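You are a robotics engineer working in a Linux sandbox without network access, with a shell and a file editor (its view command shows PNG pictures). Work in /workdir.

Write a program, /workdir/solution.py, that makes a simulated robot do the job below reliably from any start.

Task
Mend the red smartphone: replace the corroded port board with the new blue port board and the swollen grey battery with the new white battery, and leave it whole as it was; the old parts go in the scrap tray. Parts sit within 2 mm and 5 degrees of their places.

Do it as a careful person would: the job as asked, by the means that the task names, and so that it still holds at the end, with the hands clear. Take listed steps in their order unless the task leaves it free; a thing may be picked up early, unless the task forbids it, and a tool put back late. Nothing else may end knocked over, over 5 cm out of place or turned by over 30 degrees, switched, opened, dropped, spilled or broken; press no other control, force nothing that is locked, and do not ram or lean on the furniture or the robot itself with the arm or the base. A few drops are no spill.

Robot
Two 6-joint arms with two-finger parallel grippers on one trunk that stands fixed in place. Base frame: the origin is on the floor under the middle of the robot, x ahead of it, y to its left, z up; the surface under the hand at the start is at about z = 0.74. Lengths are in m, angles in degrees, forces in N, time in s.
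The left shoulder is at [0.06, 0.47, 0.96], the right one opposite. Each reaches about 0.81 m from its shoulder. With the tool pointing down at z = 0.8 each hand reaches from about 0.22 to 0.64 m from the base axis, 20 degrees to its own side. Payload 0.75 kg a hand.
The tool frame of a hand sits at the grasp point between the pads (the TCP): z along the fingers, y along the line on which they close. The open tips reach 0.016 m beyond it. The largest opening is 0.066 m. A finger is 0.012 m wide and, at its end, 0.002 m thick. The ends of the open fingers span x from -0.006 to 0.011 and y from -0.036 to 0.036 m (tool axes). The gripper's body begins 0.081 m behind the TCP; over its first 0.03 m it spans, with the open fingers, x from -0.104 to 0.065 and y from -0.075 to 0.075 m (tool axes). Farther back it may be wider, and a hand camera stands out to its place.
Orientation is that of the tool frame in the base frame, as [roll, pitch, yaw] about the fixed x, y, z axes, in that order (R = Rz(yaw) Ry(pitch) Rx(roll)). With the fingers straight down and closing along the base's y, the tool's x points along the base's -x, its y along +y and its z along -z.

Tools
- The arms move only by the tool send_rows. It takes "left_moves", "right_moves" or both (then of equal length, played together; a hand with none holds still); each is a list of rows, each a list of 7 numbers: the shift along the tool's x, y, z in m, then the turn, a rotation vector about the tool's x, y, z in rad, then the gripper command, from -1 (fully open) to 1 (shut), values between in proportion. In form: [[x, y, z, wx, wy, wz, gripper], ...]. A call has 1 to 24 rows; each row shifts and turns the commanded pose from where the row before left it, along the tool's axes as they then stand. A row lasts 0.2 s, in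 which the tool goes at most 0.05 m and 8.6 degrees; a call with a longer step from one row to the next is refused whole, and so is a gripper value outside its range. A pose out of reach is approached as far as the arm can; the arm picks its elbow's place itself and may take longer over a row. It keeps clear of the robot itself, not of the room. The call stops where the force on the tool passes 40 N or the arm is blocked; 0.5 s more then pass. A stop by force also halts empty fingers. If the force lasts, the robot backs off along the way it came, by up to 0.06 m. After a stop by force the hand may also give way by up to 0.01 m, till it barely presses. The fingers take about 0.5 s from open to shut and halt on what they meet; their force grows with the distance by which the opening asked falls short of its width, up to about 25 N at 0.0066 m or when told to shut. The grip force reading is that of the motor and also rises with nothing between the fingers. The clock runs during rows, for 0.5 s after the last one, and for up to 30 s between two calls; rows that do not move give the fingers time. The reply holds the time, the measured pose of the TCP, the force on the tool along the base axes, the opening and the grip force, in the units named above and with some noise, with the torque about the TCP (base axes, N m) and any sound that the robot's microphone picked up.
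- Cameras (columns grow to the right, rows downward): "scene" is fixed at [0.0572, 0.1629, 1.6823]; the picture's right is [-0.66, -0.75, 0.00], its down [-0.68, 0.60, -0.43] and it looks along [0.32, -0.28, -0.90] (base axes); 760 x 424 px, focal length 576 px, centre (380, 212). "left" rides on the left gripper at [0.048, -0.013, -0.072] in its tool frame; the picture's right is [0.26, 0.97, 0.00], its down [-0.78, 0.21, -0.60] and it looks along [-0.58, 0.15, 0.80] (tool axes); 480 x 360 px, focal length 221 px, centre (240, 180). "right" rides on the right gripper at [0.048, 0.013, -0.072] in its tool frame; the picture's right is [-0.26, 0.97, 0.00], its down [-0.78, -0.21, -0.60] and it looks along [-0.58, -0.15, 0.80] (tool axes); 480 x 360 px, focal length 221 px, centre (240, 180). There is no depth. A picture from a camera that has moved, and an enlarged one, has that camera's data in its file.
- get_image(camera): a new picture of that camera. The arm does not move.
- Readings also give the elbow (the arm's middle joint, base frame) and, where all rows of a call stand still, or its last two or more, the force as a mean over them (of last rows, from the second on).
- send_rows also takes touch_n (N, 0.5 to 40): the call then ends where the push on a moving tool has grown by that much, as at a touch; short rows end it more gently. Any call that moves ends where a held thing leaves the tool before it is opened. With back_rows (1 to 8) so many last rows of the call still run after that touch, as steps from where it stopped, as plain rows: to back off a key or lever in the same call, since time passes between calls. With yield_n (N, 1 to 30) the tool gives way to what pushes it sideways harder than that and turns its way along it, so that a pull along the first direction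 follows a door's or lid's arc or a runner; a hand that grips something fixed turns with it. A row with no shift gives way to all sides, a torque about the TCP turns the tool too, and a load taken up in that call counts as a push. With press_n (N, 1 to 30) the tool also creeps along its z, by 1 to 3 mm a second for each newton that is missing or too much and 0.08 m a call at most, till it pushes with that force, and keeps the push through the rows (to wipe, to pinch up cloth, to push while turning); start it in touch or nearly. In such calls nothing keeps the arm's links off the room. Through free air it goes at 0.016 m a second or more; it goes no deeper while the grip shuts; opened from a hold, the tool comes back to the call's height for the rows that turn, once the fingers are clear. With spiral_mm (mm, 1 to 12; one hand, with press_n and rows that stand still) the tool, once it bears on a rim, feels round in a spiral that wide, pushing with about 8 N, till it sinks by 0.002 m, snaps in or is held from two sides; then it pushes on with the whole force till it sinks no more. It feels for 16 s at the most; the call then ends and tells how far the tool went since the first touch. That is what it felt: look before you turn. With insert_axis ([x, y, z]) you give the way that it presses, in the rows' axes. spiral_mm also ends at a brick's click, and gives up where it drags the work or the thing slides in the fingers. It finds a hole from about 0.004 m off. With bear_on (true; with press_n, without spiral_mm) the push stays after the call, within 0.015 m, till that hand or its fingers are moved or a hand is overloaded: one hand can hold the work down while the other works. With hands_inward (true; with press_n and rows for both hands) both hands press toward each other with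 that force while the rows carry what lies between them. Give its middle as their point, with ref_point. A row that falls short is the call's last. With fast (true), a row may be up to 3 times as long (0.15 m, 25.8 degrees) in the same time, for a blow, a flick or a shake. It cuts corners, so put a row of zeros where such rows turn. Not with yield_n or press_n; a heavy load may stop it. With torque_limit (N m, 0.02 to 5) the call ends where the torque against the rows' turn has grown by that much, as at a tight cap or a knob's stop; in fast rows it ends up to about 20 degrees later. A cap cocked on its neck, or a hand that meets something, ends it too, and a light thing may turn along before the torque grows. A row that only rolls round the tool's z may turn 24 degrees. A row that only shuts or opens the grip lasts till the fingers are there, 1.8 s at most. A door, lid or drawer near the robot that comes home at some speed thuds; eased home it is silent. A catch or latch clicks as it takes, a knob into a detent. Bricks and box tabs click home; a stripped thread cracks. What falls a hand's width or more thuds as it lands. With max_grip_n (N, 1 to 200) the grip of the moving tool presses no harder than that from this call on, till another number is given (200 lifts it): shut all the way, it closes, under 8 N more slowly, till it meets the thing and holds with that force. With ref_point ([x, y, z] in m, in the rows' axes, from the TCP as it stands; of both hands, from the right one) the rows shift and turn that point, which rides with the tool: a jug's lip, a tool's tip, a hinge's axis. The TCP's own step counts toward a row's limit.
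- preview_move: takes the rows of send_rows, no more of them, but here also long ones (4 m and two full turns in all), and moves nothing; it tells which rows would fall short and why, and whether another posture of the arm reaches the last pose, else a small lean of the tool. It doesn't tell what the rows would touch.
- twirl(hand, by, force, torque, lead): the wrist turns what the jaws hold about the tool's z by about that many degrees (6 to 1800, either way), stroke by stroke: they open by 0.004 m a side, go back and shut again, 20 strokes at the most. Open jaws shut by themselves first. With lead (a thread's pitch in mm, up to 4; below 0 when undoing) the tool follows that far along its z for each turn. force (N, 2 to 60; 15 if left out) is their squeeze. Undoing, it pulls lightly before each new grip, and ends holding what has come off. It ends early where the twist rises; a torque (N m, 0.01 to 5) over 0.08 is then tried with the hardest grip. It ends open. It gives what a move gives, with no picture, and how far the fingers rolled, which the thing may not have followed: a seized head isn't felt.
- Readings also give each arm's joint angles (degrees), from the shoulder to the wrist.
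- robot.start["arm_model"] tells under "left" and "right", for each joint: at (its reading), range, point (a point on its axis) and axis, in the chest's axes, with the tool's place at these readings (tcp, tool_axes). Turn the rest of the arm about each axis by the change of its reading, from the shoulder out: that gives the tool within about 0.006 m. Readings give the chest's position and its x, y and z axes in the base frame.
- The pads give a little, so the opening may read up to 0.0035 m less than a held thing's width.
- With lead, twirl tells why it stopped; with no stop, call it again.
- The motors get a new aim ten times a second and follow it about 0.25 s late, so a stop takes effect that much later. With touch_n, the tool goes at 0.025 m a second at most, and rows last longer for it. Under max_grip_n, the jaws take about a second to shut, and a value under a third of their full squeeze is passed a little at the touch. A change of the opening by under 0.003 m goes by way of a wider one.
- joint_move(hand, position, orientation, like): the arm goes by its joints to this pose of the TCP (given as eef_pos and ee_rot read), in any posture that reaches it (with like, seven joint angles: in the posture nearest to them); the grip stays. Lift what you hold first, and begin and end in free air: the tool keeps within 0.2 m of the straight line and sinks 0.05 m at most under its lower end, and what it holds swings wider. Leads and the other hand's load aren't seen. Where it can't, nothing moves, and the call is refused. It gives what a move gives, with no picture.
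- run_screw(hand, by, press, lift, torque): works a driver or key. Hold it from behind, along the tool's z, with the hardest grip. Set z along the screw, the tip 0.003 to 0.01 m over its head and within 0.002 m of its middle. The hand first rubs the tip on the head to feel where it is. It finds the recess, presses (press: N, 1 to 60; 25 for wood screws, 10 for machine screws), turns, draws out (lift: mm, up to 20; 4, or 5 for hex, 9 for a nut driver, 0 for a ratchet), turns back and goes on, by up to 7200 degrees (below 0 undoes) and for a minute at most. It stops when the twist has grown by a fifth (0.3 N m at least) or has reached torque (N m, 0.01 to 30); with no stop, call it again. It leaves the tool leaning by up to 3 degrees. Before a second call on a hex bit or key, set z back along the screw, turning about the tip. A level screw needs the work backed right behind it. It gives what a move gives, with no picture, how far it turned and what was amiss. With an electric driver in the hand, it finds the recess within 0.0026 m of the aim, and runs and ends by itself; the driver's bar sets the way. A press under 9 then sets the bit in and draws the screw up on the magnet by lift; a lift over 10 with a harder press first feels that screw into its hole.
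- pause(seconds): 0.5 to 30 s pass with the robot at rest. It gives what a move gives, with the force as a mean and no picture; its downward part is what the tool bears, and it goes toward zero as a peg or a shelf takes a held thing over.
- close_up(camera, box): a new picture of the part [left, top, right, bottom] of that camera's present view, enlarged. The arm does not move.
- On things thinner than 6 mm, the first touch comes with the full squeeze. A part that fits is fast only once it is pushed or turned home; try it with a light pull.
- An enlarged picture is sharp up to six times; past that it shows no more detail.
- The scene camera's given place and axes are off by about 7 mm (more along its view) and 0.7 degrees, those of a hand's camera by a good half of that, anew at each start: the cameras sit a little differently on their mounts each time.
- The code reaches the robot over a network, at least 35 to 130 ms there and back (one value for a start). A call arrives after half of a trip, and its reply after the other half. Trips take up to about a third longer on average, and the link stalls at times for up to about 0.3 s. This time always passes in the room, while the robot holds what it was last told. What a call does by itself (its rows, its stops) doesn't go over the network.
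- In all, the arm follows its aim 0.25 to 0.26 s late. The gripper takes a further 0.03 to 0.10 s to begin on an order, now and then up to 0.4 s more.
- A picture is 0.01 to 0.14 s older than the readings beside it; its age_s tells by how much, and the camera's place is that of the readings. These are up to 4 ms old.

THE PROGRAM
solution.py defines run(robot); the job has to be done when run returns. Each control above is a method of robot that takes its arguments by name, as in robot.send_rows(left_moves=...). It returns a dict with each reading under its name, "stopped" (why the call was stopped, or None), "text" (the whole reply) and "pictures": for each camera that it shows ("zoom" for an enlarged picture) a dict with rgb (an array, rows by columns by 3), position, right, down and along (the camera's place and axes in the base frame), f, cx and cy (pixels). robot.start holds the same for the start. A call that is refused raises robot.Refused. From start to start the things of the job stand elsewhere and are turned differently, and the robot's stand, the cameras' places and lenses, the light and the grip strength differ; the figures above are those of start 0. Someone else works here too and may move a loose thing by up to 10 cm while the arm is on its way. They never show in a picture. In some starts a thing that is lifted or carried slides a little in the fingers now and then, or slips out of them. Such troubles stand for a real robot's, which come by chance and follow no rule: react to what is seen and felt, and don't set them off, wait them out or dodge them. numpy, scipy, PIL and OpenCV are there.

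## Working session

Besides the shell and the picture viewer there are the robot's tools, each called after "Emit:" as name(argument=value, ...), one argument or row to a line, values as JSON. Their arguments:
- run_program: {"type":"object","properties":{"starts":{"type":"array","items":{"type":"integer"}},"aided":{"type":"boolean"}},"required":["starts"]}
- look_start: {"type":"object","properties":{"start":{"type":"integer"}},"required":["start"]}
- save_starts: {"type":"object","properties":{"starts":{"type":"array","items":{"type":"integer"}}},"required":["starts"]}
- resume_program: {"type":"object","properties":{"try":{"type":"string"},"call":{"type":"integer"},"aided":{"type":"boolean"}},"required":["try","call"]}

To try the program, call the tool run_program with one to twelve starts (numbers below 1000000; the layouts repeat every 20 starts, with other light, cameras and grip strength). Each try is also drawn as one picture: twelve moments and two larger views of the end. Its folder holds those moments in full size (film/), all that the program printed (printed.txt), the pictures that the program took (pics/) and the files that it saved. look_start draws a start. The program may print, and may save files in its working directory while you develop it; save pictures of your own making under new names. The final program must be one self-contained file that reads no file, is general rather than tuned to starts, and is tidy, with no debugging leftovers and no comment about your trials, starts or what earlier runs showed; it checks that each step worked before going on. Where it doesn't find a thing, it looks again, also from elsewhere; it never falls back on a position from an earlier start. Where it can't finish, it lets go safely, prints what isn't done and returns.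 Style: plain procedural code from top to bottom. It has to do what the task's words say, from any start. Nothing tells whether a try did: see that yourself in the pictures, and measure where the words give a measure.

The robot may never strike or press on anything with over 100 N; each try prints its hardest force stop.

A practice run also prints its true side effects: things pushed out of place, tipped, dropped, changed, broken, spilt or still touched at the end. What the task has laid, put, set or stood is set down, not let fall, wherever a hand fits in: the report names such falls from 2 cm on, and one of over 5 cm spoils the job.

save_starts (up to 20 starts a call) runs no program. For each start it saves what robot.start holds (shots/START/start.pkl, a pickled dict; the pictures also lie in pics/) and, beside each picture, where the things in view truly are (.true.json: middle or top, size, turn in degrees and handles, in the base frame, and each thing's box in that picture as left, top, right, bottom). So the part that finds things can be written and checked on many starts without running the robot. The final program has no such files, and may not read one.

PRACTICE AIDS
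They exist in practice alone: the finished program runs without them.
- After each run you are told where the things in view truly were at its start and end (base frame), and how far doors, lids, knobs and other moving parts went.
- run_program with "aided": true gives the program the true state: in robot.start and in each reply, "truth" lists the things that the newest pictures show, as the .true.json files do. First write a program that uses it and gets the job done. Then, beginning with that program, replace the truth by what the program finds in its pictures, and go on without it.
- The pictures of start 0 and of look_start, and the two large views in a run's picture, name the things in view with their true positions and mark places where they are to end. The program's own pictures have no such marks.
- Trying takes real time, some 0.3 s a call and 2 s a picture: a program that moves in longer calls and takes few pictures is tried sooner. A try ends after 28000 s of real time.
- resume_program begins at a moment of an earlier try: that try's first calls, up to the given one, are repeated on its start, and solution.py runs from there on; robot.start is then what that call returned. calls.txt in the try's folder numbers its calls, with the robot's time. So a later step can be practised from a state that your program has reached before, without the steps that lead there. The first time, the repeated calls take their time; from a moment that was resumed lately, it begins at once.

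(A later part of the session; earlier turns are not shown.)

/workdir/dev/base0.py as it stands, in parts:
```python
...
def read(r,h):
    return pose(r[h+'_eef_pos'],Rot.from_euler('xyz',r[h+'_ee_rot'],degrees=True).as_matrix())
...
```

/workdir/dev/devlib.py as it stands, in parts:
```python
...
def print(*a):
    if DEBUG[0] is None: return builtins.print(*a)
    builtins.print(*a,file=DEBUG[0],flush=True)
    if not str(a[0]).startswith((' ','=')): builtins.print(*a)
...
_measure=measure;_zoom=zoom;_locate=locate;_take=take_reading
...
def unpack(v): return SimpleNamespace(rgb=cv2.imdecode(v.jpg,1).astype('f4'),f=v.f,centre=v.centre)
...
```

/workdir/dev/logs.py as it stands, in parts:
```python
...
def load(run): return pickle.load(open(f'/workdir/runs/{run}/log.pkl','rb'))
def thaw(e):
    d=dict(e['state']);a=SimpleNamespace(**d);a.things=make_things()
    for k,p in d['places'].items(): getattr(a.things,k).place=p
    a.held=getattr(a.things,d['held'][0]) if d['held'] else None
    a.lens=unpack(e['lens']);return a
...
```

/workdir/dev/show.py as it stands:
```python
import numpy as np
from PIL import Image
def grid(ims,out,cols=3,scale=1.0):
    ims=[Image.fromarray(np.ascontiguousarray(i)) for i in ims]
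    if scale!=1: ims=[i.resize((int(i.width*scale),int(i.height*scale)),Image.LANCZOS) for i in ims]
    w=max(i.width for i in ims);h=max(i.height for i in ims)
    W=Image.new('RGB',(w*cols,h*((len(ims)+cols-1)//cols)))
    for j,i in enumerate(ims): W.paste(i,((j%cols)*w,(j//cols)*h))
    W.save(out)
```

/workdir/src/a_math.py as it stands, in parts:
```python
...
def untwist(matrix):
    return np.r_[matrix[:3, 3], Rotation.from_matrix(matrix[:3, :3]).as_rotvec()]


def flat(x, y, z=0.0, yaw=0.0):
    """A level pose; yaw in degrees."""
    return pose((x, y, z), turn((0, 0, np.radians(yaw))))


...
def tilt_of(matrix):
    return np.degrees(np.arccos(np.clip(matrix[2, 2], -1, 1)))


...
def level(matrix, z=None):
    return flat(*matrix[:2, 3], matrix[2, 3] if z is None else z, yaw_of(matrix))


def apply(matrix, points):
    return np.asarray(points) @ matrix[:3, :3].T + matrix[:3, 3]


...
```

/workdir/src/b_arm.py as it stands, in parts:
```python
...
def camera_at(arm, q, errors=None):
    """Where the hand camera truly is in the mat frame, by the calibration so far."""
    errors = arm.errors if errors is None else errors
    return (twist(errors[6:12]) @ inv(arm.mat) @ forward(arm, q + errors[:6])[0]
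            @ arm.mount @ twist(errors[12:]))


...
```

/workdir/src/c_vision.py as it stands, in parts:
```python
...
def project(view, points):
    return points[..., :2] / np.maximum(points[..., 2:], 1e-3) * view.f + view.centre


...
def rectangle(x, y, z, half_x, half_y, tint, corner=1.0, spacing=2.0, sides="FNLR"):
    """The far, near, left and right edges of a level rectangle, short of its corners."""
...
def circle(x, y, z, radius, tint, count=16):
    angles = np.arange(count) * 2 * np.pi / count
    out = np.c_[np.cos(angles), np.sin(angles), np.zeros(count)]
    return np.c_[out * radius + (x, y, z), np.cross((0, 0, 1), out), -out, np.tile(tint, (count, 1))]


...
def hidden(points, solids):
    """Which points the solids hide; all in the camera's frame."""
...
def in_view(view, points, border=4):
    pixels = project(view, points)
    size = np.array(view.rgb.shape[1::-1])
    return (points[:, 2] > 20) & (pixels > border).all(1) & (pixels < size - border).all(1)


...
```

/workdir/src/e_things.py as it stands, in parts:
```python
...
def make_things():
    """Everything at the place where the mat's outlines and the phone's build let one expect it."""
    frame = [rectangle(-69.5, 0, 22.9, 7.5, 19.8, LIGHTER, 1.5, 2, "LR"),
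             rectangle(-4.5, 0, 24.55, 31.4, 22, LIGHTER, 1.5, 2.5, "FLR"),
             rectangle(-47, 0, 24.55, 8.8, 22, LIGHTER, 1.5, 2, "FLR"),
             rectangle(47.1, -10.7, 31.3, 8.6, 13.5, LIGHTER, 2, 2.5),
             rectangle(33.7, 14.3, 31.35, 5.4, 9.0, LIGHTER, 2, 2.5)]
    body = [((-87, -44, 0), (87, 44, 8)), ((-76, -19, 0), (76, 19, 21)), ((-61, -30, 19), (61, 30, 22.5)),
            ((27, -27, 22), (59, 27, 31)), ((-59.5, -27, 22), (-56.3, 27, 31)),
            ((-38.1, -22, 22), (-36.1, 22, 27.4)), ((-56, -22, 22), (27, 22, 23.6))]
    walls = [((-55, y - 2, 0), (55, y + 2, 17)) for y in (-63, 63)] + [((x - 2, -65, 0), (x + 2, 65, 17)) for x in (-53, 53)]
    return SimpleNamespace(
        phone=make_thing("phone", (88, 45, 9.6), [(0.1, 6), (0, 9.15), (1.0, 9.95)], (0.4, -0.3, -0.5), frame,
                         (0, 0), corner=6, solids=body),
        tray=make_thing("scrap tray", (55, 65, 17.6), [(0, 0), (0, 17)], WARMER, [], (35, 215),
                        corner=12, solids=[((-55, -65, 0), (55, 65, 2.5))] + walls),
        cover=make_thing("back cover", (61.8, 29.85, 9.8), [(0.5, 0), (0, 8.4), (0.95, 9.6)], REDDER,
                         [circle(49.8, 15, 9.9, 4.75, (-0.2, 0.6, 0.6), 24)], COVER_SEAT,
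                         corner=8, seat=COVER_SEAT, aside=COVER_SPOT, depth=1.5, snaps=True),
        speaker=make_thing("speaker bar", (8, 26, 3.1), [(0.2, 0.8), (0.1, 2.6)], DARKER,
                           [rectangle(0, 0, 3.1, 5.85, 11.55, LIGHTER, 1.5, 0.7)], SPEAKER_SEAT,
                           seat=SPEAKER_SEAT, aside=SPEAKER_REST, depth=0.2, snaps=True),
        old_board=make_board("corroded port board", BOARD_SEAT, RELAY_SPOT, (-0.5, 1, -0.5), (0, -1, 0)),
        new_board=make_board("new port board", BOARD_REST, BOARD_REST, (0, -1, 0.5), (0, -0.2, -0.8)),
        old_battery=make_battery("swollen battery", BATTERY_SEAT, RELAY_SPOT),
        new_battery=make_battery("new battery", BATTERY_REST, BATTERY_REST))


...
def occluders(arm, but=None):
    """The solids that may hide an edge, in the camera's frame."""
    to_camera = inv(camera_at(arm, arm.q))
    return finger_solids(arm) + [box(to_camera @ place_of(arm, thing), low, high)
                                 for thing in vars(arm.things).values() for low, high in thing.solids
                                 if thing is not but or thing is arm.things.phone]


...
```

View /workdir/pics/a.png

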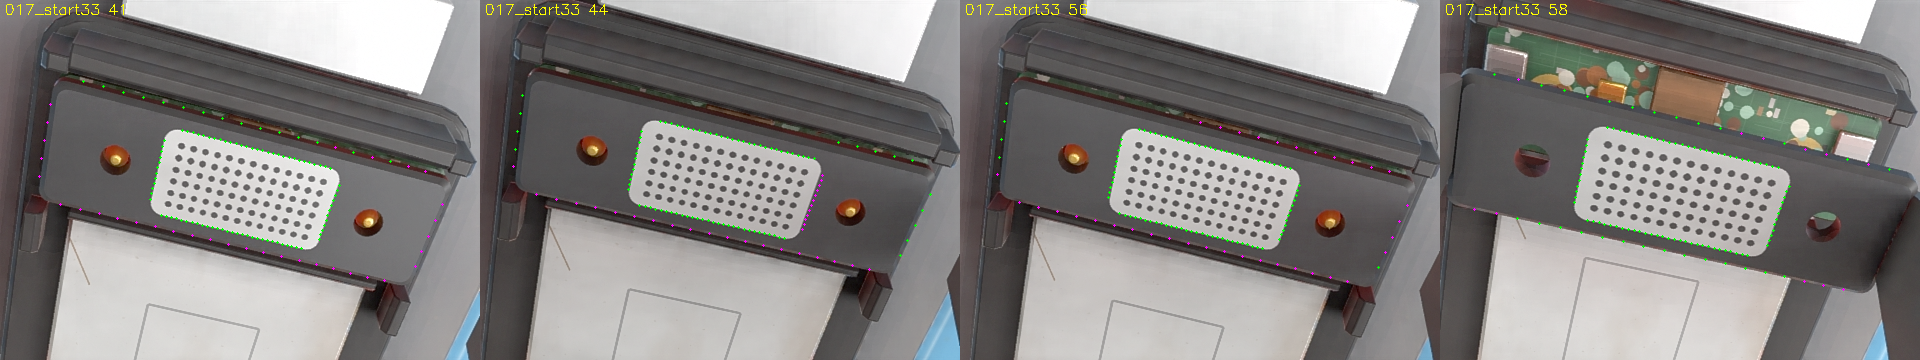

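```bash
cd /workdir; for s in 36 25; do echo "#### $s"; grep -v '^   l' runs/017_start$s/debug.txt | awk '/TEST DROP/{n++} {a[NR]=$0; if(/TEST DROP/) last=NR} END{for(i=last-3;i<=last+45&&i<=NR;i++)print a[i]}' | cut -c1-150; done
```

```text
#### 36
   m29 c70 swollen battery  True 108 0.95 [-5.11  0.32 25.    0.21  0.21  0.11]
   m31 c84 swollen battery HELD True 90 0.92 [-4.57  0.71 38.82  0.46 -0.01  0.16]
  picked c84 [-0.76 -0.23  0.85] 49.1
TEST DROP swollen battery [-2.0, 33.0, 41.0]
trouble with the swollen battery: test drop
== c91 swollen battery in the tray
   m33 c94 swollen battery  False 26 0.42 [-2.8  40.44  0.2   0.08 -0.19  8.11]
the swollen battery is not where it was; searching
   m35 c96 swollen battery  False 8 0.11 [ 23.14 -75.5    3.    -1.48  -0.03  25.66]
   m36 c97 swollen battery  True 54 0.53 [-7.61  5.26 28.65  3.35 -4.21  0.95]
   m37 c98 swollen battery  True 53 0.52 [ -13.03    5.84   30.43   -2.18    2.67 -179.28]
   m39 c101 phone  True 136 0.79 [ 0.3   0.24 -0.14 -0.29  0.17 -0.08]
   m40 c102 phone  True 133 0.77 [ 0.25  0.25 -0.14 -0.3   0.18 -0.09]
   m41 c103 swollen battery  True 67 0.59 [-10.46   4.24  33.92  -0.54   2.67  -0.24]
  hold c103 left lean 8 open 61 yaw 0 [0.  0.  0.4]
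   m43 c107 swollen battery  True 62 0.54 [-12.3    4.21  35.96  -0.58   5.27  -0.36]
trouble with the swollen battery: the fingers did not close on the swollen battery
== c121 swollen battery in the tray
   m45 c124 swollen battery  True 64 0.56 [-14.95   4.15  39.11  -0.24   7.08  -0.03]
  hold c124 left lean 12 open 61 yaw 0 [0.   0.   0.75]
   m47 c128 swollen battery  True 64 0.56 [-12.99   4.51  38.99  -0.97   8.48  -0.75]
trouble with the swollen battery: the fingers did not close on the swollen battery
== c144 swollen battery in the tray
   m49 c147 swollen battery  True 66 0.58 [-14.66   4.58  40.74  -0.3    7.56  -0.13]
  hold c147 left lean 12 open 61 yaw 0 [0.   0.   0.75]
   m51 c151 swollen battery  True 66 0.58 [-13.66   4.73  40.13  -1.35   8.03  -0.73]
trouble with the swollen battery: the fingers did not close on the swollen battery
== c164 swollen battery in the tray
   m53 c167 swollen battery  True 63 0.55 [-14.59   4.42  41.26  -0.3    7.85  -0.13]
  hold c167 left lean 16 open 61 yaw 0 [0.   0.   1.09]
   m55 c171 swollen battery  True 60 0.53 [-14.8    4.69  40.2   -0.48   7.64  -0.3 ]
trouble with the swollen battery: the fingers did not close on the swollen battery
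== c181 swollen battery in the tray
   m57 c184 swollen battery  True 67 0.59 [-14.73   4.68  41.33  -0.56   7.86  -0.35]
  hold c184 left lean 12 open 61 yaw 0 [0.   0.   0.75]
   m59 c188 swollen battery  True 65 0.57 [-13.49   4.86  40.75  -1.49   8.52  -0.76]
trouble with the swollen battery: the fingers did not close on the swollen battery
== c199 swollen battery in the tray
   m61 c202 swollen battery  True 60 0.53 [-14.89   4.32  41.21  -0.66   7.84  -0.39]
  hold c202 left lean 12 open 61 yaw 0 [0.   0.   0.75]
   m63 c206 swollen battery  True 63 0.55 [-13.09   4.76  40.25  -1.43   8.33  -0.73]
trouble with the swollen battery: the fingers did not close on the swollen battery
== c218 swollen battery in the tray
   m65 c221 swollen battery  True 66 0.58 [-14.6    4.31  41.57  -0.19   7.96  -0.11]
  hold c221 left lean 16 open 61 yaw 0 [0.   0.   1.09]
   m67 c225 swollen battery  True 64 0.56 [-14.58   4.49  39.84  -0.68   7.51  -0.45]
trouble with the swollen battery: the fingers did not close on the swollen battery
== c236 swollen battery in the tray
   m69 c239 swollen battery  True 65 0.57 [-14.74   4.68  40.7   -1.03   7.7   -0.6 ]
#### 25
   m103 c231 speaker bar  True 121 0.93 [-69.7  110.77   7.45   0.52   0.2    0.53]
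   m105 c240 speaker bar HELD True 108 0.9 [-68.89 112.6   24.     1.33   0.15   0.64]
  picked c240 [ 0.29  0.31 -0.03] 50.9
TEST DROP speaker bar [-51.0, 27.0, 41.0]
trouble with the speaker bar: test drop
== c247 speaker bar in the phone
   m107 c249 speaker bar  False 0 0.0 [-46.01  31.41  -0.13   0.02   0.13   1.22]
the speaker bar is not where it was; searching
   m109 c252 speaker bar  False 40 0.36 [-48.08  40.2    7.79  -8.63   6.71  32.49]
   m110 c253 speaker bar  True 76 0.58 [-62.65 -99.27  23.    -1.97   0.68  -0.64]
   m111 c254 speaker bar  True 75 0.58 [-62.78 -98.96  23.28   1.87  -0.93 179.35]
   m113 c257 speaker bar  False 47 0.36 [ -59.79 -102.43   19.65    0.98  -21.54    0.1 ]
   m115 c260 speaker bar  False 6 0.6 [-39.13  30.47   2.92   2.01   0.04  38.26]
   m116 c261 speaker bar  False 63 0.5 [-54.4   36.96  23.57  -4.68  15.75  34.88]
   m118 c263 speaker bar  False 0 0.0 [69.89 19.89  3.    0.    0.   -2.81]
   m119 c264 speaker bar  True 73 0.7 [-88.34   5.56  21.98  -1.76  -5.21  -0.28]
   m120 c265 speaker bar  True 72 0.62 [-87.69   4.84  20.84  10.06   7.08 177.01]
   m122 c268 speaker bar  True 73 0.56 [-86.02   7.01  19.63  -4.06  -4.86  -0.02]
  hold c268 right lean 0 open 63 yaw 0 [0.  0.  0.2]
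   m124 c272 speaker bar  True 71 0.55 [-87.52   7.72  18.82  -6.14  -1.34  -1.98]
trouble with the speaker bar: the fingers did not close on the speaker bar
== c279 speaker bar in the phone
   m126 c282 speaker bar  True 66 0.51 [-86.18   7.42  20.15  -5.49  -2.63  -0.79]
  hold c282 right lean 0 open 63 yaw 0 [0.  0.  0.2]
   m128 c286 speaker bar  False 62 0.48 [-87.57   8.24  19.68  -6.25  -0.65  -1.56]
trouble with the speaker bar: the speaker bar is no longer where it was
== c288 speaker bar in the phone
   m130 c291 speaker bar  False 65 0.5 [-85.99   7.39  20.33  -5.35  -2.29  -0.84]
the speaker bar is not where it was; searching
   m132 c294 speaker bar  False 43 0.41 [-43.82  39.1    7.12  -3.02  -3.76  49.23]
   m133 c295 speaker bar  True 75 0.58 [-88.19   7.59  22.75  -3.27  -4.52  -0.59]
   m134 c296 speaker bar  True 78 0.6 [-88.11   7.59  22.71   3.67   5.13 179.3 ]
   m136 c299 speaker bar  True 69 0.53 [-86.01   7.28  20.01  -4.66  -4.86  -0.1 ]
  hold c299 right lean 0 open 63 yaw 0 [0.  0.  0.2]
   m138 c303 speaker bar  True 66 0.51 [-87.61   7.91  18.86  -6.53  -1.2   -2.24]
trouble with the speaker bar: the fingers did not close on the speaker bar
== c311 speaker bar in the phone
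   m140 c314 speaker bar  True 67 0.52 [-86.1    7.42  20.29  -5.59  -3.14  -0.76]
  hold c314 right lean 0 open 63 yaw 0 [0.  0.  0.2]
   m142 c318 speaker bar  False 64 0.49 [-87.37   8.01  19.09  -7.3   -1.46  -2.18]
trouble with the speaker bar: the speaker bar is no longer where it was
== c320 speaker bar in the phone
   m144 c323 speaker bar  True 67 0.52 [-85.95   7.32  20.23  -5.43  -2.31  -0.96]
  hold c323 right lean 0 open 63 yaw 0 [0.  0.  0.2]
   m146 c327 speaker bar  True 66 0.51 [-87.54   8.22  19.93  -5.54  -0.37  -1.09]
trouble with the speaker bar: the fingers did not close on the speaker bar
== c333 speaker bar in the phone
   m148 c336 speaker bar  True 71 0.55 [-86.32   7.48  20.35  -5.16  -0.69  -1.15]
  hold c336 right lean 0 open 63 yaw 0 [0.  0.  0.2]
```

```bash
cd /workdir/dev; python3 logs.py 017_start36:33r,35r,36,41,41r,45 017_start25:109r,109,110,116r,116,119
```

```text
(no output)
```

View /workdir/pics/a.png

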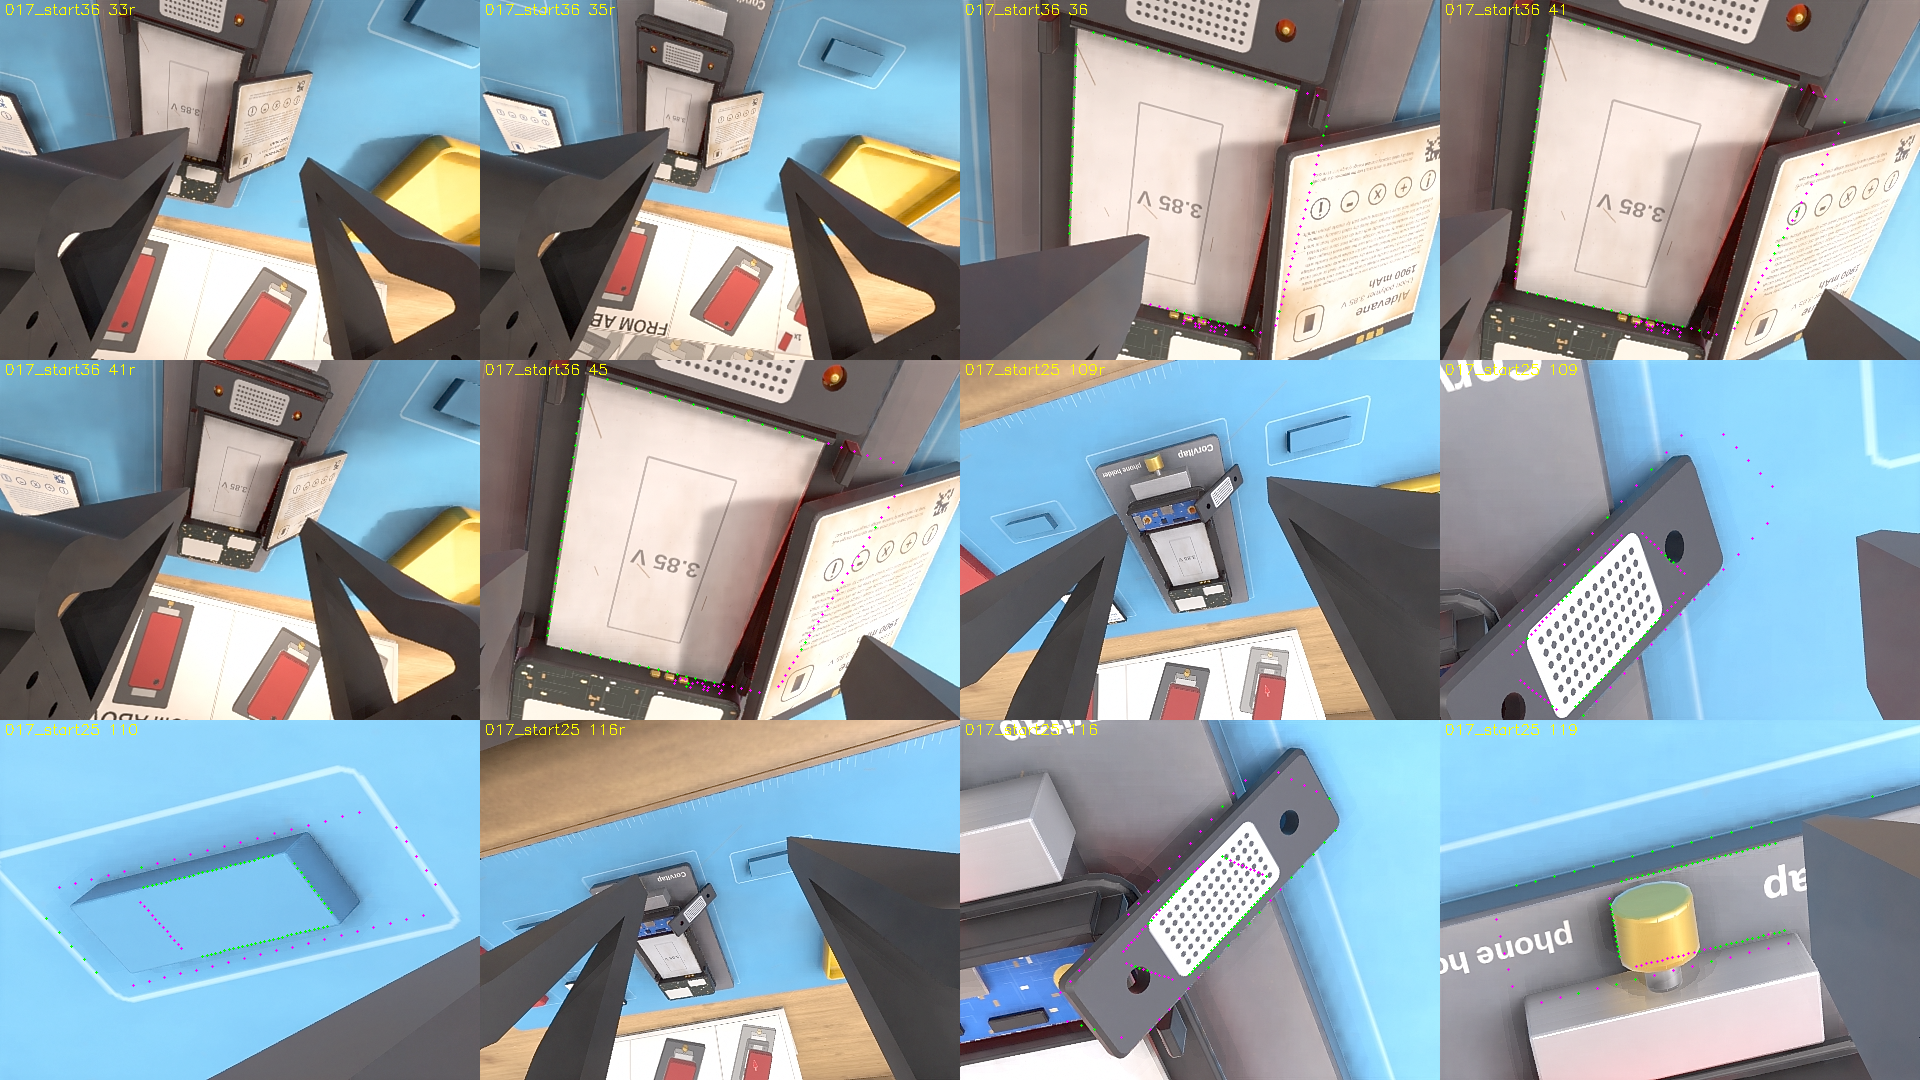

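```bash
cd /workdir/dev; cat slides.py; python3 slides.py 016 2>&1 | cut -c1-200 | head -60; grep -n -B6 -A3 'left the\|slipped\|stopped' ../runs/016_start*/debug.txt | cut -c1-200 | head -60
```

```text
from logs import *
import glob
for d in sorted(glob.glob(f'/workdir/runs/{sys.argv[1]}_*')):
    run=d.split('/')[-1]
    try: L=load(run)
    except Exception: continue
    for i,e in enumerate(L):
        if e['kind']=='measure' and e['state']['held']==[e['thing']]:
            s=e['state'];tip=e['T']@s['tip']
            m=untwist(inv(tip@s['grip'])@e['pose'])*[1,1,1,57,57,57]
            if not e['ok'] or abs(m[2])>1.1 or abs(m[0])>1.8 or np.abs(m[3:]).max()>2.5: print(run,i,e['n'],e['thing'],e['ok'],e['good'],round(e['share'],2),m,'z',round(tip[2,3]),'w',round(s['width'],1))
016_start21 17 53 cover True 111 1.0 [ 0.06  0.1  -4.47  0.46 -0.13 -0.07] z 10 w 59.2
016_start21 59 152 old_board True 103 0.79 [-1.01  0.11 -1.12 -0.36 -0.33 -0.63] z 40 w 50.8
016_start21 72 189 new_board True 114 0.88 [-0.16 -0.09 -2.09  0.29  0.67 -0.13] z 22 w 51.1
016_start21 81 210 new_board True 99 0.93 [-0.   -0.01  0.41 -0.3   3.01 -0.26] z 26 w 51.1
016_start23 49 119 speaker True 114 0.95 [-0.05 -0.02 -1.48 -0.27  0.01 -0.14] z 16 w 51.1
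016_start23 93 221 new_board True 100 0.9 [ 0.02 -0.01 -0.08 -0.53  2.72 -0.26] z 25 w 50.8
016_start25 37 95 old_battery True 52 0.52 [ 0.6   0.29 -3.22  1.26 -0.82  0.91] z 13 w 48.7
016_start25 122 269 new_battery True 87 0.88 [-0.31 -0.25 -3.06  0.51  0.69  0.25] z 21 w 48.7
016_start28 17 43 cover True 60 0.53 [-5.04 -1.33 -0.61  0.18  1.49  0.71] z 10 w 58.6
016_start28 31 94 old_battery True 84 0.86 [-0.72  0.21 -1.11 -0.04  0.17 -0.03] z 41 w 48.9
016_start28 81 216 new_board True 111 0.85 [ 0.06 -0.01  0.02  0.08 -2.91  0.  ] z 29 w 50.9
016_start28 99 248 speaker True 101 0.84 [ 0.05 -0.03 -1.16 -0.7  -0.17  0.16] z 37 w 50.5
016_start28 157 391 cover True 87 0.81 [-1.62 -0.42 -2.01  0.38  1.59  0.52] z 29 w 58.6
016_start28 160 395 cover True 82 0.75 [ 2.05  0.02 -0.57 -0.26  0.99  0.05] z 29 w 58.6
016_start28 166 402 cover True 107 0.98 [-0.49  0.41 -1.78  0.13 -0.75 -0.44] z 38 w 58.6
016_start29 172 377 cover True 106 0.95 [-0.92  0.19 -3.95  0.72 -0.03  0.4 ] z 36 w 58.6grep: ../runs/016_start*/debug.txt: No such file or directory
```

```bash
cd /workdir; for s in 41 32; do echo "#### $s"; grep -v '^   l' runs/017_start$s/debug.txt | awk '/TEST DROP/{n++} {a[NR]=$0; if(/TEST DROP/) last=NR} END{for(i=last-1;i<=last+32&&i<=NR;i++)print a[i]}' | cut -c1-130; done
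```

```text
#### 41
  picked c106 [-0.24 -0.27 -0.4 ] 48.7
TEST DROP swollen battery [-4.0, 12.0, 41.0]
trouble with the swollen battery: test drop
== c113 swollen battery in the tray
   m40 c116 swollen battery  True 27 1.0 [-1.15 23.48  0.27  0.11  0.03 -0.43]
trouble with the swollen battery: no hand gets to the swollen battery
== c117 swollen battery in the tray
   m42 c120 swollen battery  True 26 1.0 [-5.15 20.73  0.29  0.12  0.04 -0.38]
trouble with the swollen battery: no hand gets to the swollen battery
== c121 swollen battery in the tray
   m44 c124 swollen battery  True 27 0.9 [-1.14 25.8   0.29  0.13  0.06 -0.02]
trouble with the swollen battery: no hand gets to the swollen battery
== c125 swollen battery in the tray
   m46 c127 swollen battery  False 0 0.0 [-4.1  19.88  0.28  0.13  0.06 -0.02]
the swollen battery is not where it was; searching
   m48 c130 swollen battery  True 32 0.94 [10.09 17.25  3.43 -0.31  0.48 -0.28]
   m49 c131 swollen battery  True 32 0.94 [  5.51  17.15   3.99   0.2   -0.79 179.77]
   m51 c134 swollen battery  True 32 0.84 [ 7.23 20.41  4.17  0.17  1.24 -0.05]
  hold c134 left lean 12 open 66.0 yaw -90 [-0.   21.    4.35]
   m54 c140 swollen battery  True 28 0.64 [ 2.61 13.47  3.9  -0.3   0.34 -0.03]
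trouble with the swollen battery: the swollen battery is no longer where it was
== c142 swollen battery in the tray
   m56 c144 swollen battery  False 4 0.14 [-2.35 15.7   3.92 -0.29  0.35  2.44]
the swollen battery is not where it was; searching
   m58 c146 swollen battery  False 0 0.0 [12.46  1.64  3.    0.    0.   -0.03]
   m59 c147 swollen battery  True 69 0.62 [-6.49 -3.62 28.07 -5.02 -6.85 -1.18]
   m60 c148 swollen battery  True 69 0.7 [-10.42  -3.48  27.     3.78   7.59 178.69]
   m62 c151 phone  True 105 0.65 [ 0.18  0.08 -0.17 -0.04  0.32 -0.04]
   m63 c152 phone  True 107 0.66 [ 0.08  0.07 -0.13 -0.05  0.34 -0.03]
   m64 c153 swollen battery  True 68 0.6 [-7.   -4.47 28.15 -8.08 -4.29 -1.55]
  hold c153 left lean 0 open 61 yaw 0 [0.  0.  0.1]
   m66 c157 phone  True 146 0.82 [ 0.23  0.14 -0.12 -0.09  0.29  0.01]
   m67 c158 swollen battery  True 53 0.5 [-6.16 -3.47 26.52 -8.77 -6.17 -1.39]
trouble with the swollen battery: the fingers did not get down beside the swollen battery
#### 32
  picked c115 [ 1.13 -0.29  2.22] 49.1
TEST DROP swollen battery [14.0, 140.0, 43.0]
trouble with the swollen battery: test drop
== c121 swollen battery in the tray
   m39 c124 swollen battery  False 28 0.3 [ 16.87 141.89  -0.29   0.82   0.93  -0.03]
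the swollen battery is not where it was; searching
   m41 c127 swollen battery  False 25 0.33 [ 94.07 119.65   2.77   0.32   2.69 -86.09]
   m42 c128 swollen battery  False 41 0.49 [131.86 109.15  25.35   1.69   2.85   2.58]
   m44 c131 swollen battery  False 26 0.34 [34.96 76.34  3.2   0.02 -2.64  2.25]
   m45 c132 swollen battery  True 42 0.52 [140.57 150.35  23.93  -5.64   0.43 -11.21]
   m46 c133 swollen battery  True 42 0.52 [137.54 151.19  23.46   5.69  -0.23 168.69]
   m48 c135 swollen battery  False 17 0.15 [147.05 146.83  25.88  -4.53  -0.31  -3.34]
   m50 c138 swollen battery  False 26 0.34 [ 24.34 159.26   2.24  -1.66  -1.19 -30.16]
   m51 c139 swollen battery  False 5 0.06 [ -7.98 215.42  26.57   0.12  -1.49  86.49]
   m53 c142 swollen battery  False 26 0.43 [94.96 19.59  3.49  1.1  -1.06  1.16]
   m54 c143 swollen battery  False 50 0.44 [140.4  208.49  26.67   2.     8.56 -79.33]
   m56 c146 swollen battery  False 0 0.0 [ 74.61 187.56   2.58   0.05   0.66  89.29]
   m57 c147 swollen battery  False 26 0.3 [ 95.52 232.74  26.93   4.27   2.06  87.99]
   m59 c150 swollen battery  False 25 0.24 [ 14.02 139.18   3.46   1.23   1.75  58.56]
   m60 c151 swollen battery  True 68 0.94 [-14.02  14.24  30.92  -0.39   0.24  -0.15]
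   m61 c152 swollen battery  True 68 0.76 [-20.74  16.5   32.96   0.99  -0.96 179.23]
   m63 c155 swollen battery  True 55 0.53 [-18.04   8.24  36.35   1.8    5.82   2.6 ]
=> c155 False [ -67.04 -206.76   32.75    1.66    5.83    2.5 ]
== c155 swollen battery in the tray
   m65 c160 swollen battery  True 63 0.55 [-16.11   9.35  35.66  -1.79   4.85  -1.76]
=> c160 False [ -65.11 -205.65   32.06   -1.71    4.85   -1.67]
== c160 swollen battery in the tray
   m67 c165 swollen battery  True 54 0.53 [-15.1    5.61  37.49  -1.15   6.14  -0.79]
  hold c165 left lean 24 open 61 yaw 0 [0.   0.   1.75]
   m69 c169 swollen battery  True 64 0.56 [-16.57   5.4   37.61  -0.84   6.88  -0.7 ]
trouble with the swollen battery: the fingers did not close on the swollen battery
== c180 swollen battery in the tray
   m71 c183 swollen battery  True 61 0.54 [-17.08   5.4   39.54  -1.1    7.37  -0.84]
  hold c183 left lean 24 open 61 yaw 0 [0.   0.   1.75]
```

```bash
cd /workdir/dev; cat > spk.py <<'E'
from logs import *
import glob
from multiprocessing import Pool
def variants(th,name):
    base=[rectangle(0, 0, 3.1, 5.85, 11.55, LIGHTER, 1.5, 0.7)]
    if name=='cur': return
    if 'norim' in name: th.rim=[]
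    if 'holes' in name: th.marks=np.vstack(base+[circle(0,17*s,3.1,float(name.split('holes')[1][:3]),REDDER) for s in(-1,1)])
def job(run):
    out=[]
    try: L=load(run)
    except Exception: return out
    for i,e in enumerate(L):
        if e['kind']=='measure' and e['thing']=='speaker' and not e['state']['held'] and e['zooms']:
            P=e['state']['places'];m=untwist(inv(P['phone']@flat(*SPEAKER_SEAT))@e['pose'])
            if np.linalg.norm(m[:3])>4: continue
            row=[]
            for name in NAMES:
                a=thaw(e);th=a.things.speaker;variants(th,name);z=unpack(e['zooms'][0]);devlib.zoom=lambda *x,**k:z
                r=devlib._measure(a,th,P['phone']@th.seat,e['spread'],*e['args'])
                m=untwist(inv(P['phone']@th.seat)@camera_at(a,a.q)@a.seen.pose)*[1,1,1,57,57,57]
                row.append(np.r_[m,a.seen.share])
            out.append((run,i,np.array(row)))
    return out
NAMES=sys.argv[1:]
runs=[d.split('/')[-1] for d in sorted(glob.glob('/workdir/runs/01[67]_*'))]
R=sum(Pool(8).map(job,runs),[])
A=np.array([r[2] for r in R])
print(len(A))
for k,n in enumerate(NAMES):
    print(n,'median',np.median(A[:,k],0),'\n   std',A[:,k].std(0),'\n   max',np.abs(A[:,k]-np.median(A[:,k],0)).max(0))
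pickle.dump(R,open('/tmp/spk.pkl','wb'))
E
nproc; time python3 spk.py cur norim holes1.9 norim_holes1.9 norim_holes2.1
```

```text
2
51
cur median [-0.04 -0.08  0.22  0.19 -0.61 -0.17  0.75] 
   std [0.29 0.13 0.59 1.31 0.86 0.59 0.04] 
   max [0.99 0.37 1.98 3.22 2.88 1.11 0.1 ]
norim median [ 0.15 -0.01 -0.18 -0.06 -0.88 -0.18  1.  ] 
   std [0.11 0.11 0.25 0.16 0.3  0.28 0.  ] 
   max [0.39 0.41 0.76 0.39 0.67 1.04 0.  ]
holes1.9 median [-0.04 -0.05  0.21  0.36 -0.56  0.03  0.8 ] 
   std [0.12 0.08 0.23 0.83 0.44 0.38 0.03] 
   max [0.4  0.31 0.73 2.53 0.98 0.94 0.07]
norim_holes1.9 median [ 0.09 -0.02 -0.05  0.14 -0.73 -0.06  1.  ] 
   std [0.11 0.09 0.21 0.26 0.34 0.28 0.01] 
   max [0.39 0.37 0.55 0.6  0.85 0.99 0.02]
norim_holes2.1 median [ 0.18 -0.01 -0.25  0.01 -0.86 -0.1   0.88] 
   std [0.11 0.12 0.27 0.2  0.29 0.27 0.04] 
   max [0.4  0.44 0.86 0.49 0.7  0.94 0.08]
real	0m7.972s
user	0m14.131s
sys	0m0.605s
```

```bash
cd /workdir/dev; cat > spk2.py <<'E'
from logs import *
import glob
out={}
for run in [d.split('/')[-1] for d in sorted(glob.glob('/workdir/runs/01[67]_*'))]:
    try: L=load(run)
    except Exception: continue
    for i,e in enumerate(L):
        if e['kind']=='measure' and e['thing']=='speaker' and e['zooms'] and e['ok'] and e['share']>0.7:
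            P=e['state']['places'];m=untwist(inv(P['phone']@flat(*SPEAKER_SEAT))@e['pose'])
            held=bool(e['state']['held'])
            kind=('held near' if np.linalg.norm(m[:3])<4 else 'held') if held else 'seat' if np.linalg.norm(m[:3])<4 else 'rest' if abs(e['pose'][2,3]-7.3)<1.5 and tilt_of(e['pose'])<4 else 'other'
            a=thaw(e);th=a.things.speaker;th.rim=[];z=unpack(e['zooms'][0]);devlib.zoom=lambda *x,**k:z
            r=devlib._measure(a,th,e['expected'],e['spread'],*e['args'])
            p=camera_at(a,a.q)@a.seen.pose
            out.setdefault(kind,[]).append(np.r_[untwist(inv(e['pose'])@p)*[1,1,1,57,57,57],e['share'],a.seen.share,e['pose'][2,3],p[2,3]])
for k,v in out.items():
    v=np.array(v);print(k,len(v),'median',np.median(v,0),'\n  std',v.std(0),'\n  max',np.abs(v-np.median(v,0)).max(0))
E
python3 spk2.py
```

```text
seat 48 median [ 0.16  0.01 -0.31  0.53 -0.23  0.2   0.76  1.   28.24 27.75] 
  std [0.29 0.13 0.54 1.41 0.67 0.58 0.03 0.   0.59 0.21] 
  max [0.96 0.34 1.71 2.51 2.01 1.1  0.09 0.   1.42 0.52]
held 74 median [ 0.16  0.   -0.18 -0.2  -0.51 -0.15  0.91  1.   33.71 33.56] 
  std [ 0.1   0.06  0.15  0.7   0.26  0.31  0.05  0.   10.23 10.24] 
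  max [ 0.3   0.17  0.43  1.84  0.65  0.83  0.14  0.   20.52 20.61]
rest 49 median [ 0.24  0.03 -0.42 -0.14 -0.51 -0.1   0.98  1.    7.42  7.01] 
  std [0.07 0.06 0.17 0.39 0.22 0.15 0.03 0.   0.24 0.27] 
  max [0.28 0.19 0.6  2.27 1.21 0.88 0.11 0.   1.33 0.73]
held near 34 median [ 0.08 -0.03 -0.1  -0.46 -0.17 -0.27  0.81  1.   27.87 27.78] 
  std [0.1  0.04 0.16 0.48 0.21 0.23 0.05 0.   0.85 0.77] 
  max [0.2  0.09 0.31 1.06 0.79 0.55 0.17 0.   3.34 3.18]
other 12 median [ 0.22 -0.05 -0.41 -0.28 -0.51 -0.31  0.82  1.    9.33  9.16] 
  std [ 4.6   3.77  0.31  1.01  3.01  0.38  0.1   0.06 11.07 11.19] 
  max [16.59 13.6   0.99  2.45 10.84  0.95  0.16  0.22 21.98 21.72]
```

```bash
cd /workdir; cp -r src dev/src_017; python3 - <<'E'
import re
p='/workdir/src/e_things.py';s=open(p).read()
s=s.replace('''(8, 26, 3.1), [(0.2, 0.8), (0.1, 2.6)], DARKER,
                           [rectangle(0, 0, 3.1, 5.85, 11.55, LIGHTER, 1.5, 0.7)]''','''(8, 26, 3.1), [], DARKER,
                           [rectangle(0, 0, 3.1, 5.85, 11.55, LIGHTER, 1.5, 0.7)]''')
open(p,'w').write(s)
E
cd dev; cat > spk3.py <<'E'
from logs import *
import glob
E=[]
for run in [d.split('/')[-1] for d in sorted(glob.glob('/workdir/runs/01[67]_*'))]:
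    try: L=load(run)
    except Exception: continue
    for i,e in enumerate(L):
        if e['kind']=='measure' and e['thing']=='speaker' and e['zooms'] and e['ok'] and e['share']>0.7 and not e['state']['held']:
            P=e['state']['places'];m=untwist(inv(P['phone']@flat(*SPEAKER_SEAT))@e['pose'])
            kind='seat' if np.linalg.norm(m[:3])<4 else 'rest' if abs(e['pose'][2,3]-7.3)<1.5 and tilt_of(e['pose'])<4 else None
            if kind: E.append((kind,e))
for hx,hy in ((5.85,11.55),(5.8,11.55),(5.75,11.55),(5.9,11.55),(5.8,11.5),(5.78,11.48)):
    out={}
    for kind,e in E:
        a=thaw(e);th=a.things.speaker;th.marks=rectangle(0, 0, 3.1, hx,hy, LIGHTER, 1.5, 0.7);z=unpack(e['zooms'][0]);devlib.zoom=lambda *x,**k:z
        r=devlib._measure(a,th,e['expected'],e['spread'],*e['args'])
        ref=e['state']['places']['phone']@th.seat if kind=='seat' else level(e['pose'],7.3)
        out.setdefault(kind,[]).append(untwist(inv(ref)@camera_at(a,a.q)@a.seen.pose)*[1,1,1,57,57,57])
    for k,v in out.items(): print(hx,hy,k,np.median(v,0),np.std(v,0))
E
python3 spk3.py
```

```text
5.85 11.55 seat [ 0.15 -0.02 -0.14 -0.06 -0.87 -0.2 ] [0.12 0.11 0.25 0.44 0.35 0.34]
5.85 11.55 rest [ 0.24  0.03 -0.29 -0.31 -0.58 -0.1 ] [0.07 0.05 0.27 0.41 0.41 0.16]
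5.8 11.55 seat [ 0.15 -0.04 -0.06 -0.31 -1.77 -0.3 ] [0.12 0.1  0.24 0.6  0.37 0.34]
5.8 11.55 rest [ 0.25  0.01 -0.22 -0.57 -1.52 -0.14] [0.07 0.04 0.27 0.63 0.47 0.15]
5.75 11.55 seat [ 0.16 -0.06  0.03 -0.58 -2.74 -0.36] [0.12 0.09 0.24 0.84 0.41 0.37]
5.75 11.55 rest [ 0.25 -0.01 -0.1  -0.85 -2.58 -0.19] [0.07 0.03 0.27 0.92 0.55 0.21]
5.9 11.55 seat [ 0.14 -0.01 -0.19  0.07  0.08 -0.1 ] [0.12 0.12 0.26 0.36 0.35 0.37]
5.9 11.55 rest [ 0.22  0.04 -0.41 -0.08  0.37 -0.01] [0.06 0.06 0.28 0.28 0.39 0.21]
5.8 11.5 seat [-0.04 -0.07  0.33 -0.12 -1.35 -0.23] [0.11 0.08 0.24 0.49 0.36 0.34]
5.8 11.5 rest [ 0.06 -0.01  0.16 -0.38 -1.08 -0.11] [0.07 0.03 0.26 0.47 0.44 0.16]
5.78 11.48 seat [-0.12 -0.09  0.51 -0.16 -1.54 -0.24] [0.11 0.07 0.24 0.51 0.36 0.34]
5.78 11.48 rest [-0.02 -0.02  0.32 -0.42 -1.28 -0.11] [0.19 0.04 0.29 0.49 0.77 0.16]
```

```bash
cd /workdir; sed -i 's/rectangle(0, 0, 3.1, 5.85, 11.55, LIGHTER, 1.5, 0.7)/rectangle(0, 0, 3.1, 5.88, 11.52, LIGHTER, 1.5, 0.7)/' src/e_things.py; cd dev; cat > face1.py <<'E'
from logs import *
import glob
def plan_view(view, matrix, xs, ys, z):
    points = apply(matrix, np.stack(np.meshgrid(xs, ys, [z], indexing="ij"), -1)[:, :, 0])
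    pixels = np.clip(project(view, points), -9, 999).astype(np.float32)
    return cv2.remap(view.rgb, pixels[..., 0], pixels[..., 1], cv2.INTER_LINEAR, borderMode=cv2.BORDER_REPLICATE), points
def face_of(view, thing, matrix, solids):
    xs, ys = (np.arange(0.5 - int(half), int(half)) for half in (thing.half_x, thing.half_y))
    face, points = plan_view(view, matrix, xs, ys, thing.height)
    face=cv2.GaussianBlur(face,(0,0),0.8)
    points=points.reshape(-1,3)
    face[(hidden(points,solids)|~in_view(view,points)).reshape(face.shape[:2])]=np.nan
    return face
def like(a,b):
    ok=~np.isnan(a+b)
    if ok.mean()<0.05: return 0,ok.mean()
    return np.corrcoef(a[ok],b[ok])[0,1],ok.mean()
if __name__=='__main__':
  rows=[];ims=[]
  for run in [d.split('/')[-1] for d in sorted(glob.glob('/workdir/runs/01[67]_*'))]:
    try: L=load(run)
    except Exception: continue
    F={}
    for i,e in enumerate(L):
        if e['kind']=='measure' and e['ok'] and e['thing'] not in('phone','tray') and not e['state']['held']:
            a=thaw(e);th=getattr(a.things,e['thing'])
            f=face_of(a.lens,th,inv(e['T'])@e['pose'],occluders(a,th))
            if e['thing'] not in F:
                if e['args']: continue
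                F[e['thing']]=f;rows.append((run,i,e['thing'],e['share'],9,1-np.isnan(f).mean(),e['pose'][:3,3],e['state']['side']))
                if run in('017_start33','016_start21'): ims.append(cv2.resize(np.nan_to_num(f).astype('u1'),None,fx=4,fy=4))
            else: rows.append((run,i,e['thing'],e['share'],*like(f,F[e['thing']]),e['pose'][:3,3],e['state']['side']))
  pickle.dump(rows,open('/tmp/face.pkl','wb'))
  W=sum(i.shape[1]+5 for i in ims);o=np.zeros((500,W,3),'u1');x=0
  for i in ims: o[:i.shape[0],x:x+i.shape[1]]=i;x+=i.shape[1]+5
  cv2.imwrite('/workdir/pics/a.png',o[...,::-1])
  for t in('cover','old_battery','new_battery','speaker','old_board','new_board'):
    print(t,'first vis',np.percentile([r[5] for r in rows if r[2]==t and r[4]==9],[0,50,100]))
    for lo,hi in((0.5,0.65),(0.65,0.8),(0.8,1.01)):
        v=[r[4] for r in rows if r[2]==t and r[4]!=9 and lo<=r[3]<hi]
        if v: print('   share',lo,len(v),np.percentile(v,[0,5,25,50,75,95,100]))
E
python3 face1.py
```

```text
cover first vis [1. 1. 1.]
   share 0.65 1 [0.97 0.97 0.97 0.97 0.97 0.97 0.97]
   share 0.8 93 [0.94 0.95 0.96 0.97 0.98 0.99 1.  ]
old_battery first vis [0.92 1.   1.  ]
   share 0.5 61 [0.05 0.26 0.3  0.33 0.42 0.63 0.64]
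   share 0.65 6 [0.1  0.12 0.23 0.33 0.41 0.46 0.47]
   share 0.8 68 [-0.51  0.17  0.86  0.92  0.96  0.98  1.  ]
new_battery first vis [1. 1. 1.]
   share 0.8 53 [0.81 0.86 0.93 0.96 0.98 0.99 1.  ]
speaker first vis [1. 1. 1.]
   share 0.5 25 [-0.03 -0.01  0.07  0.1   0.11  0.12  0.4 ]
   share 0.65 35 [0.37 0.97 0.98 0.99 1.   1.   1.  ]
   share 0.8 61 [0.93 0.95 0.97 0.98 0.98 0.99 1.  ]
old_board first vis [0.94 0.97 1.  ]
   share 0.5 7 [0.24 0.42 0.84 0.86 0.89 0.91 0.92]
   share 0.65 28 [0.75 0.79 0.85 0.88 0.9  0.92 0.93]
   share 0.8 18 [0.4  0.53 0.82 0.9  0.96 0.97 0.97]
new_board first vis [1. 1. 1.]
   share 0.5 2 [0.59 0.61 0.68 0.77 0.86 0.93 0.95]
   share 0.65 10 [0.61 0.66 0.93 0.94 0.95 0.98 0.98]
   share 0.8 35 [0.65 0.69 0.94 0.97 0.97 0.99 0.99]
```

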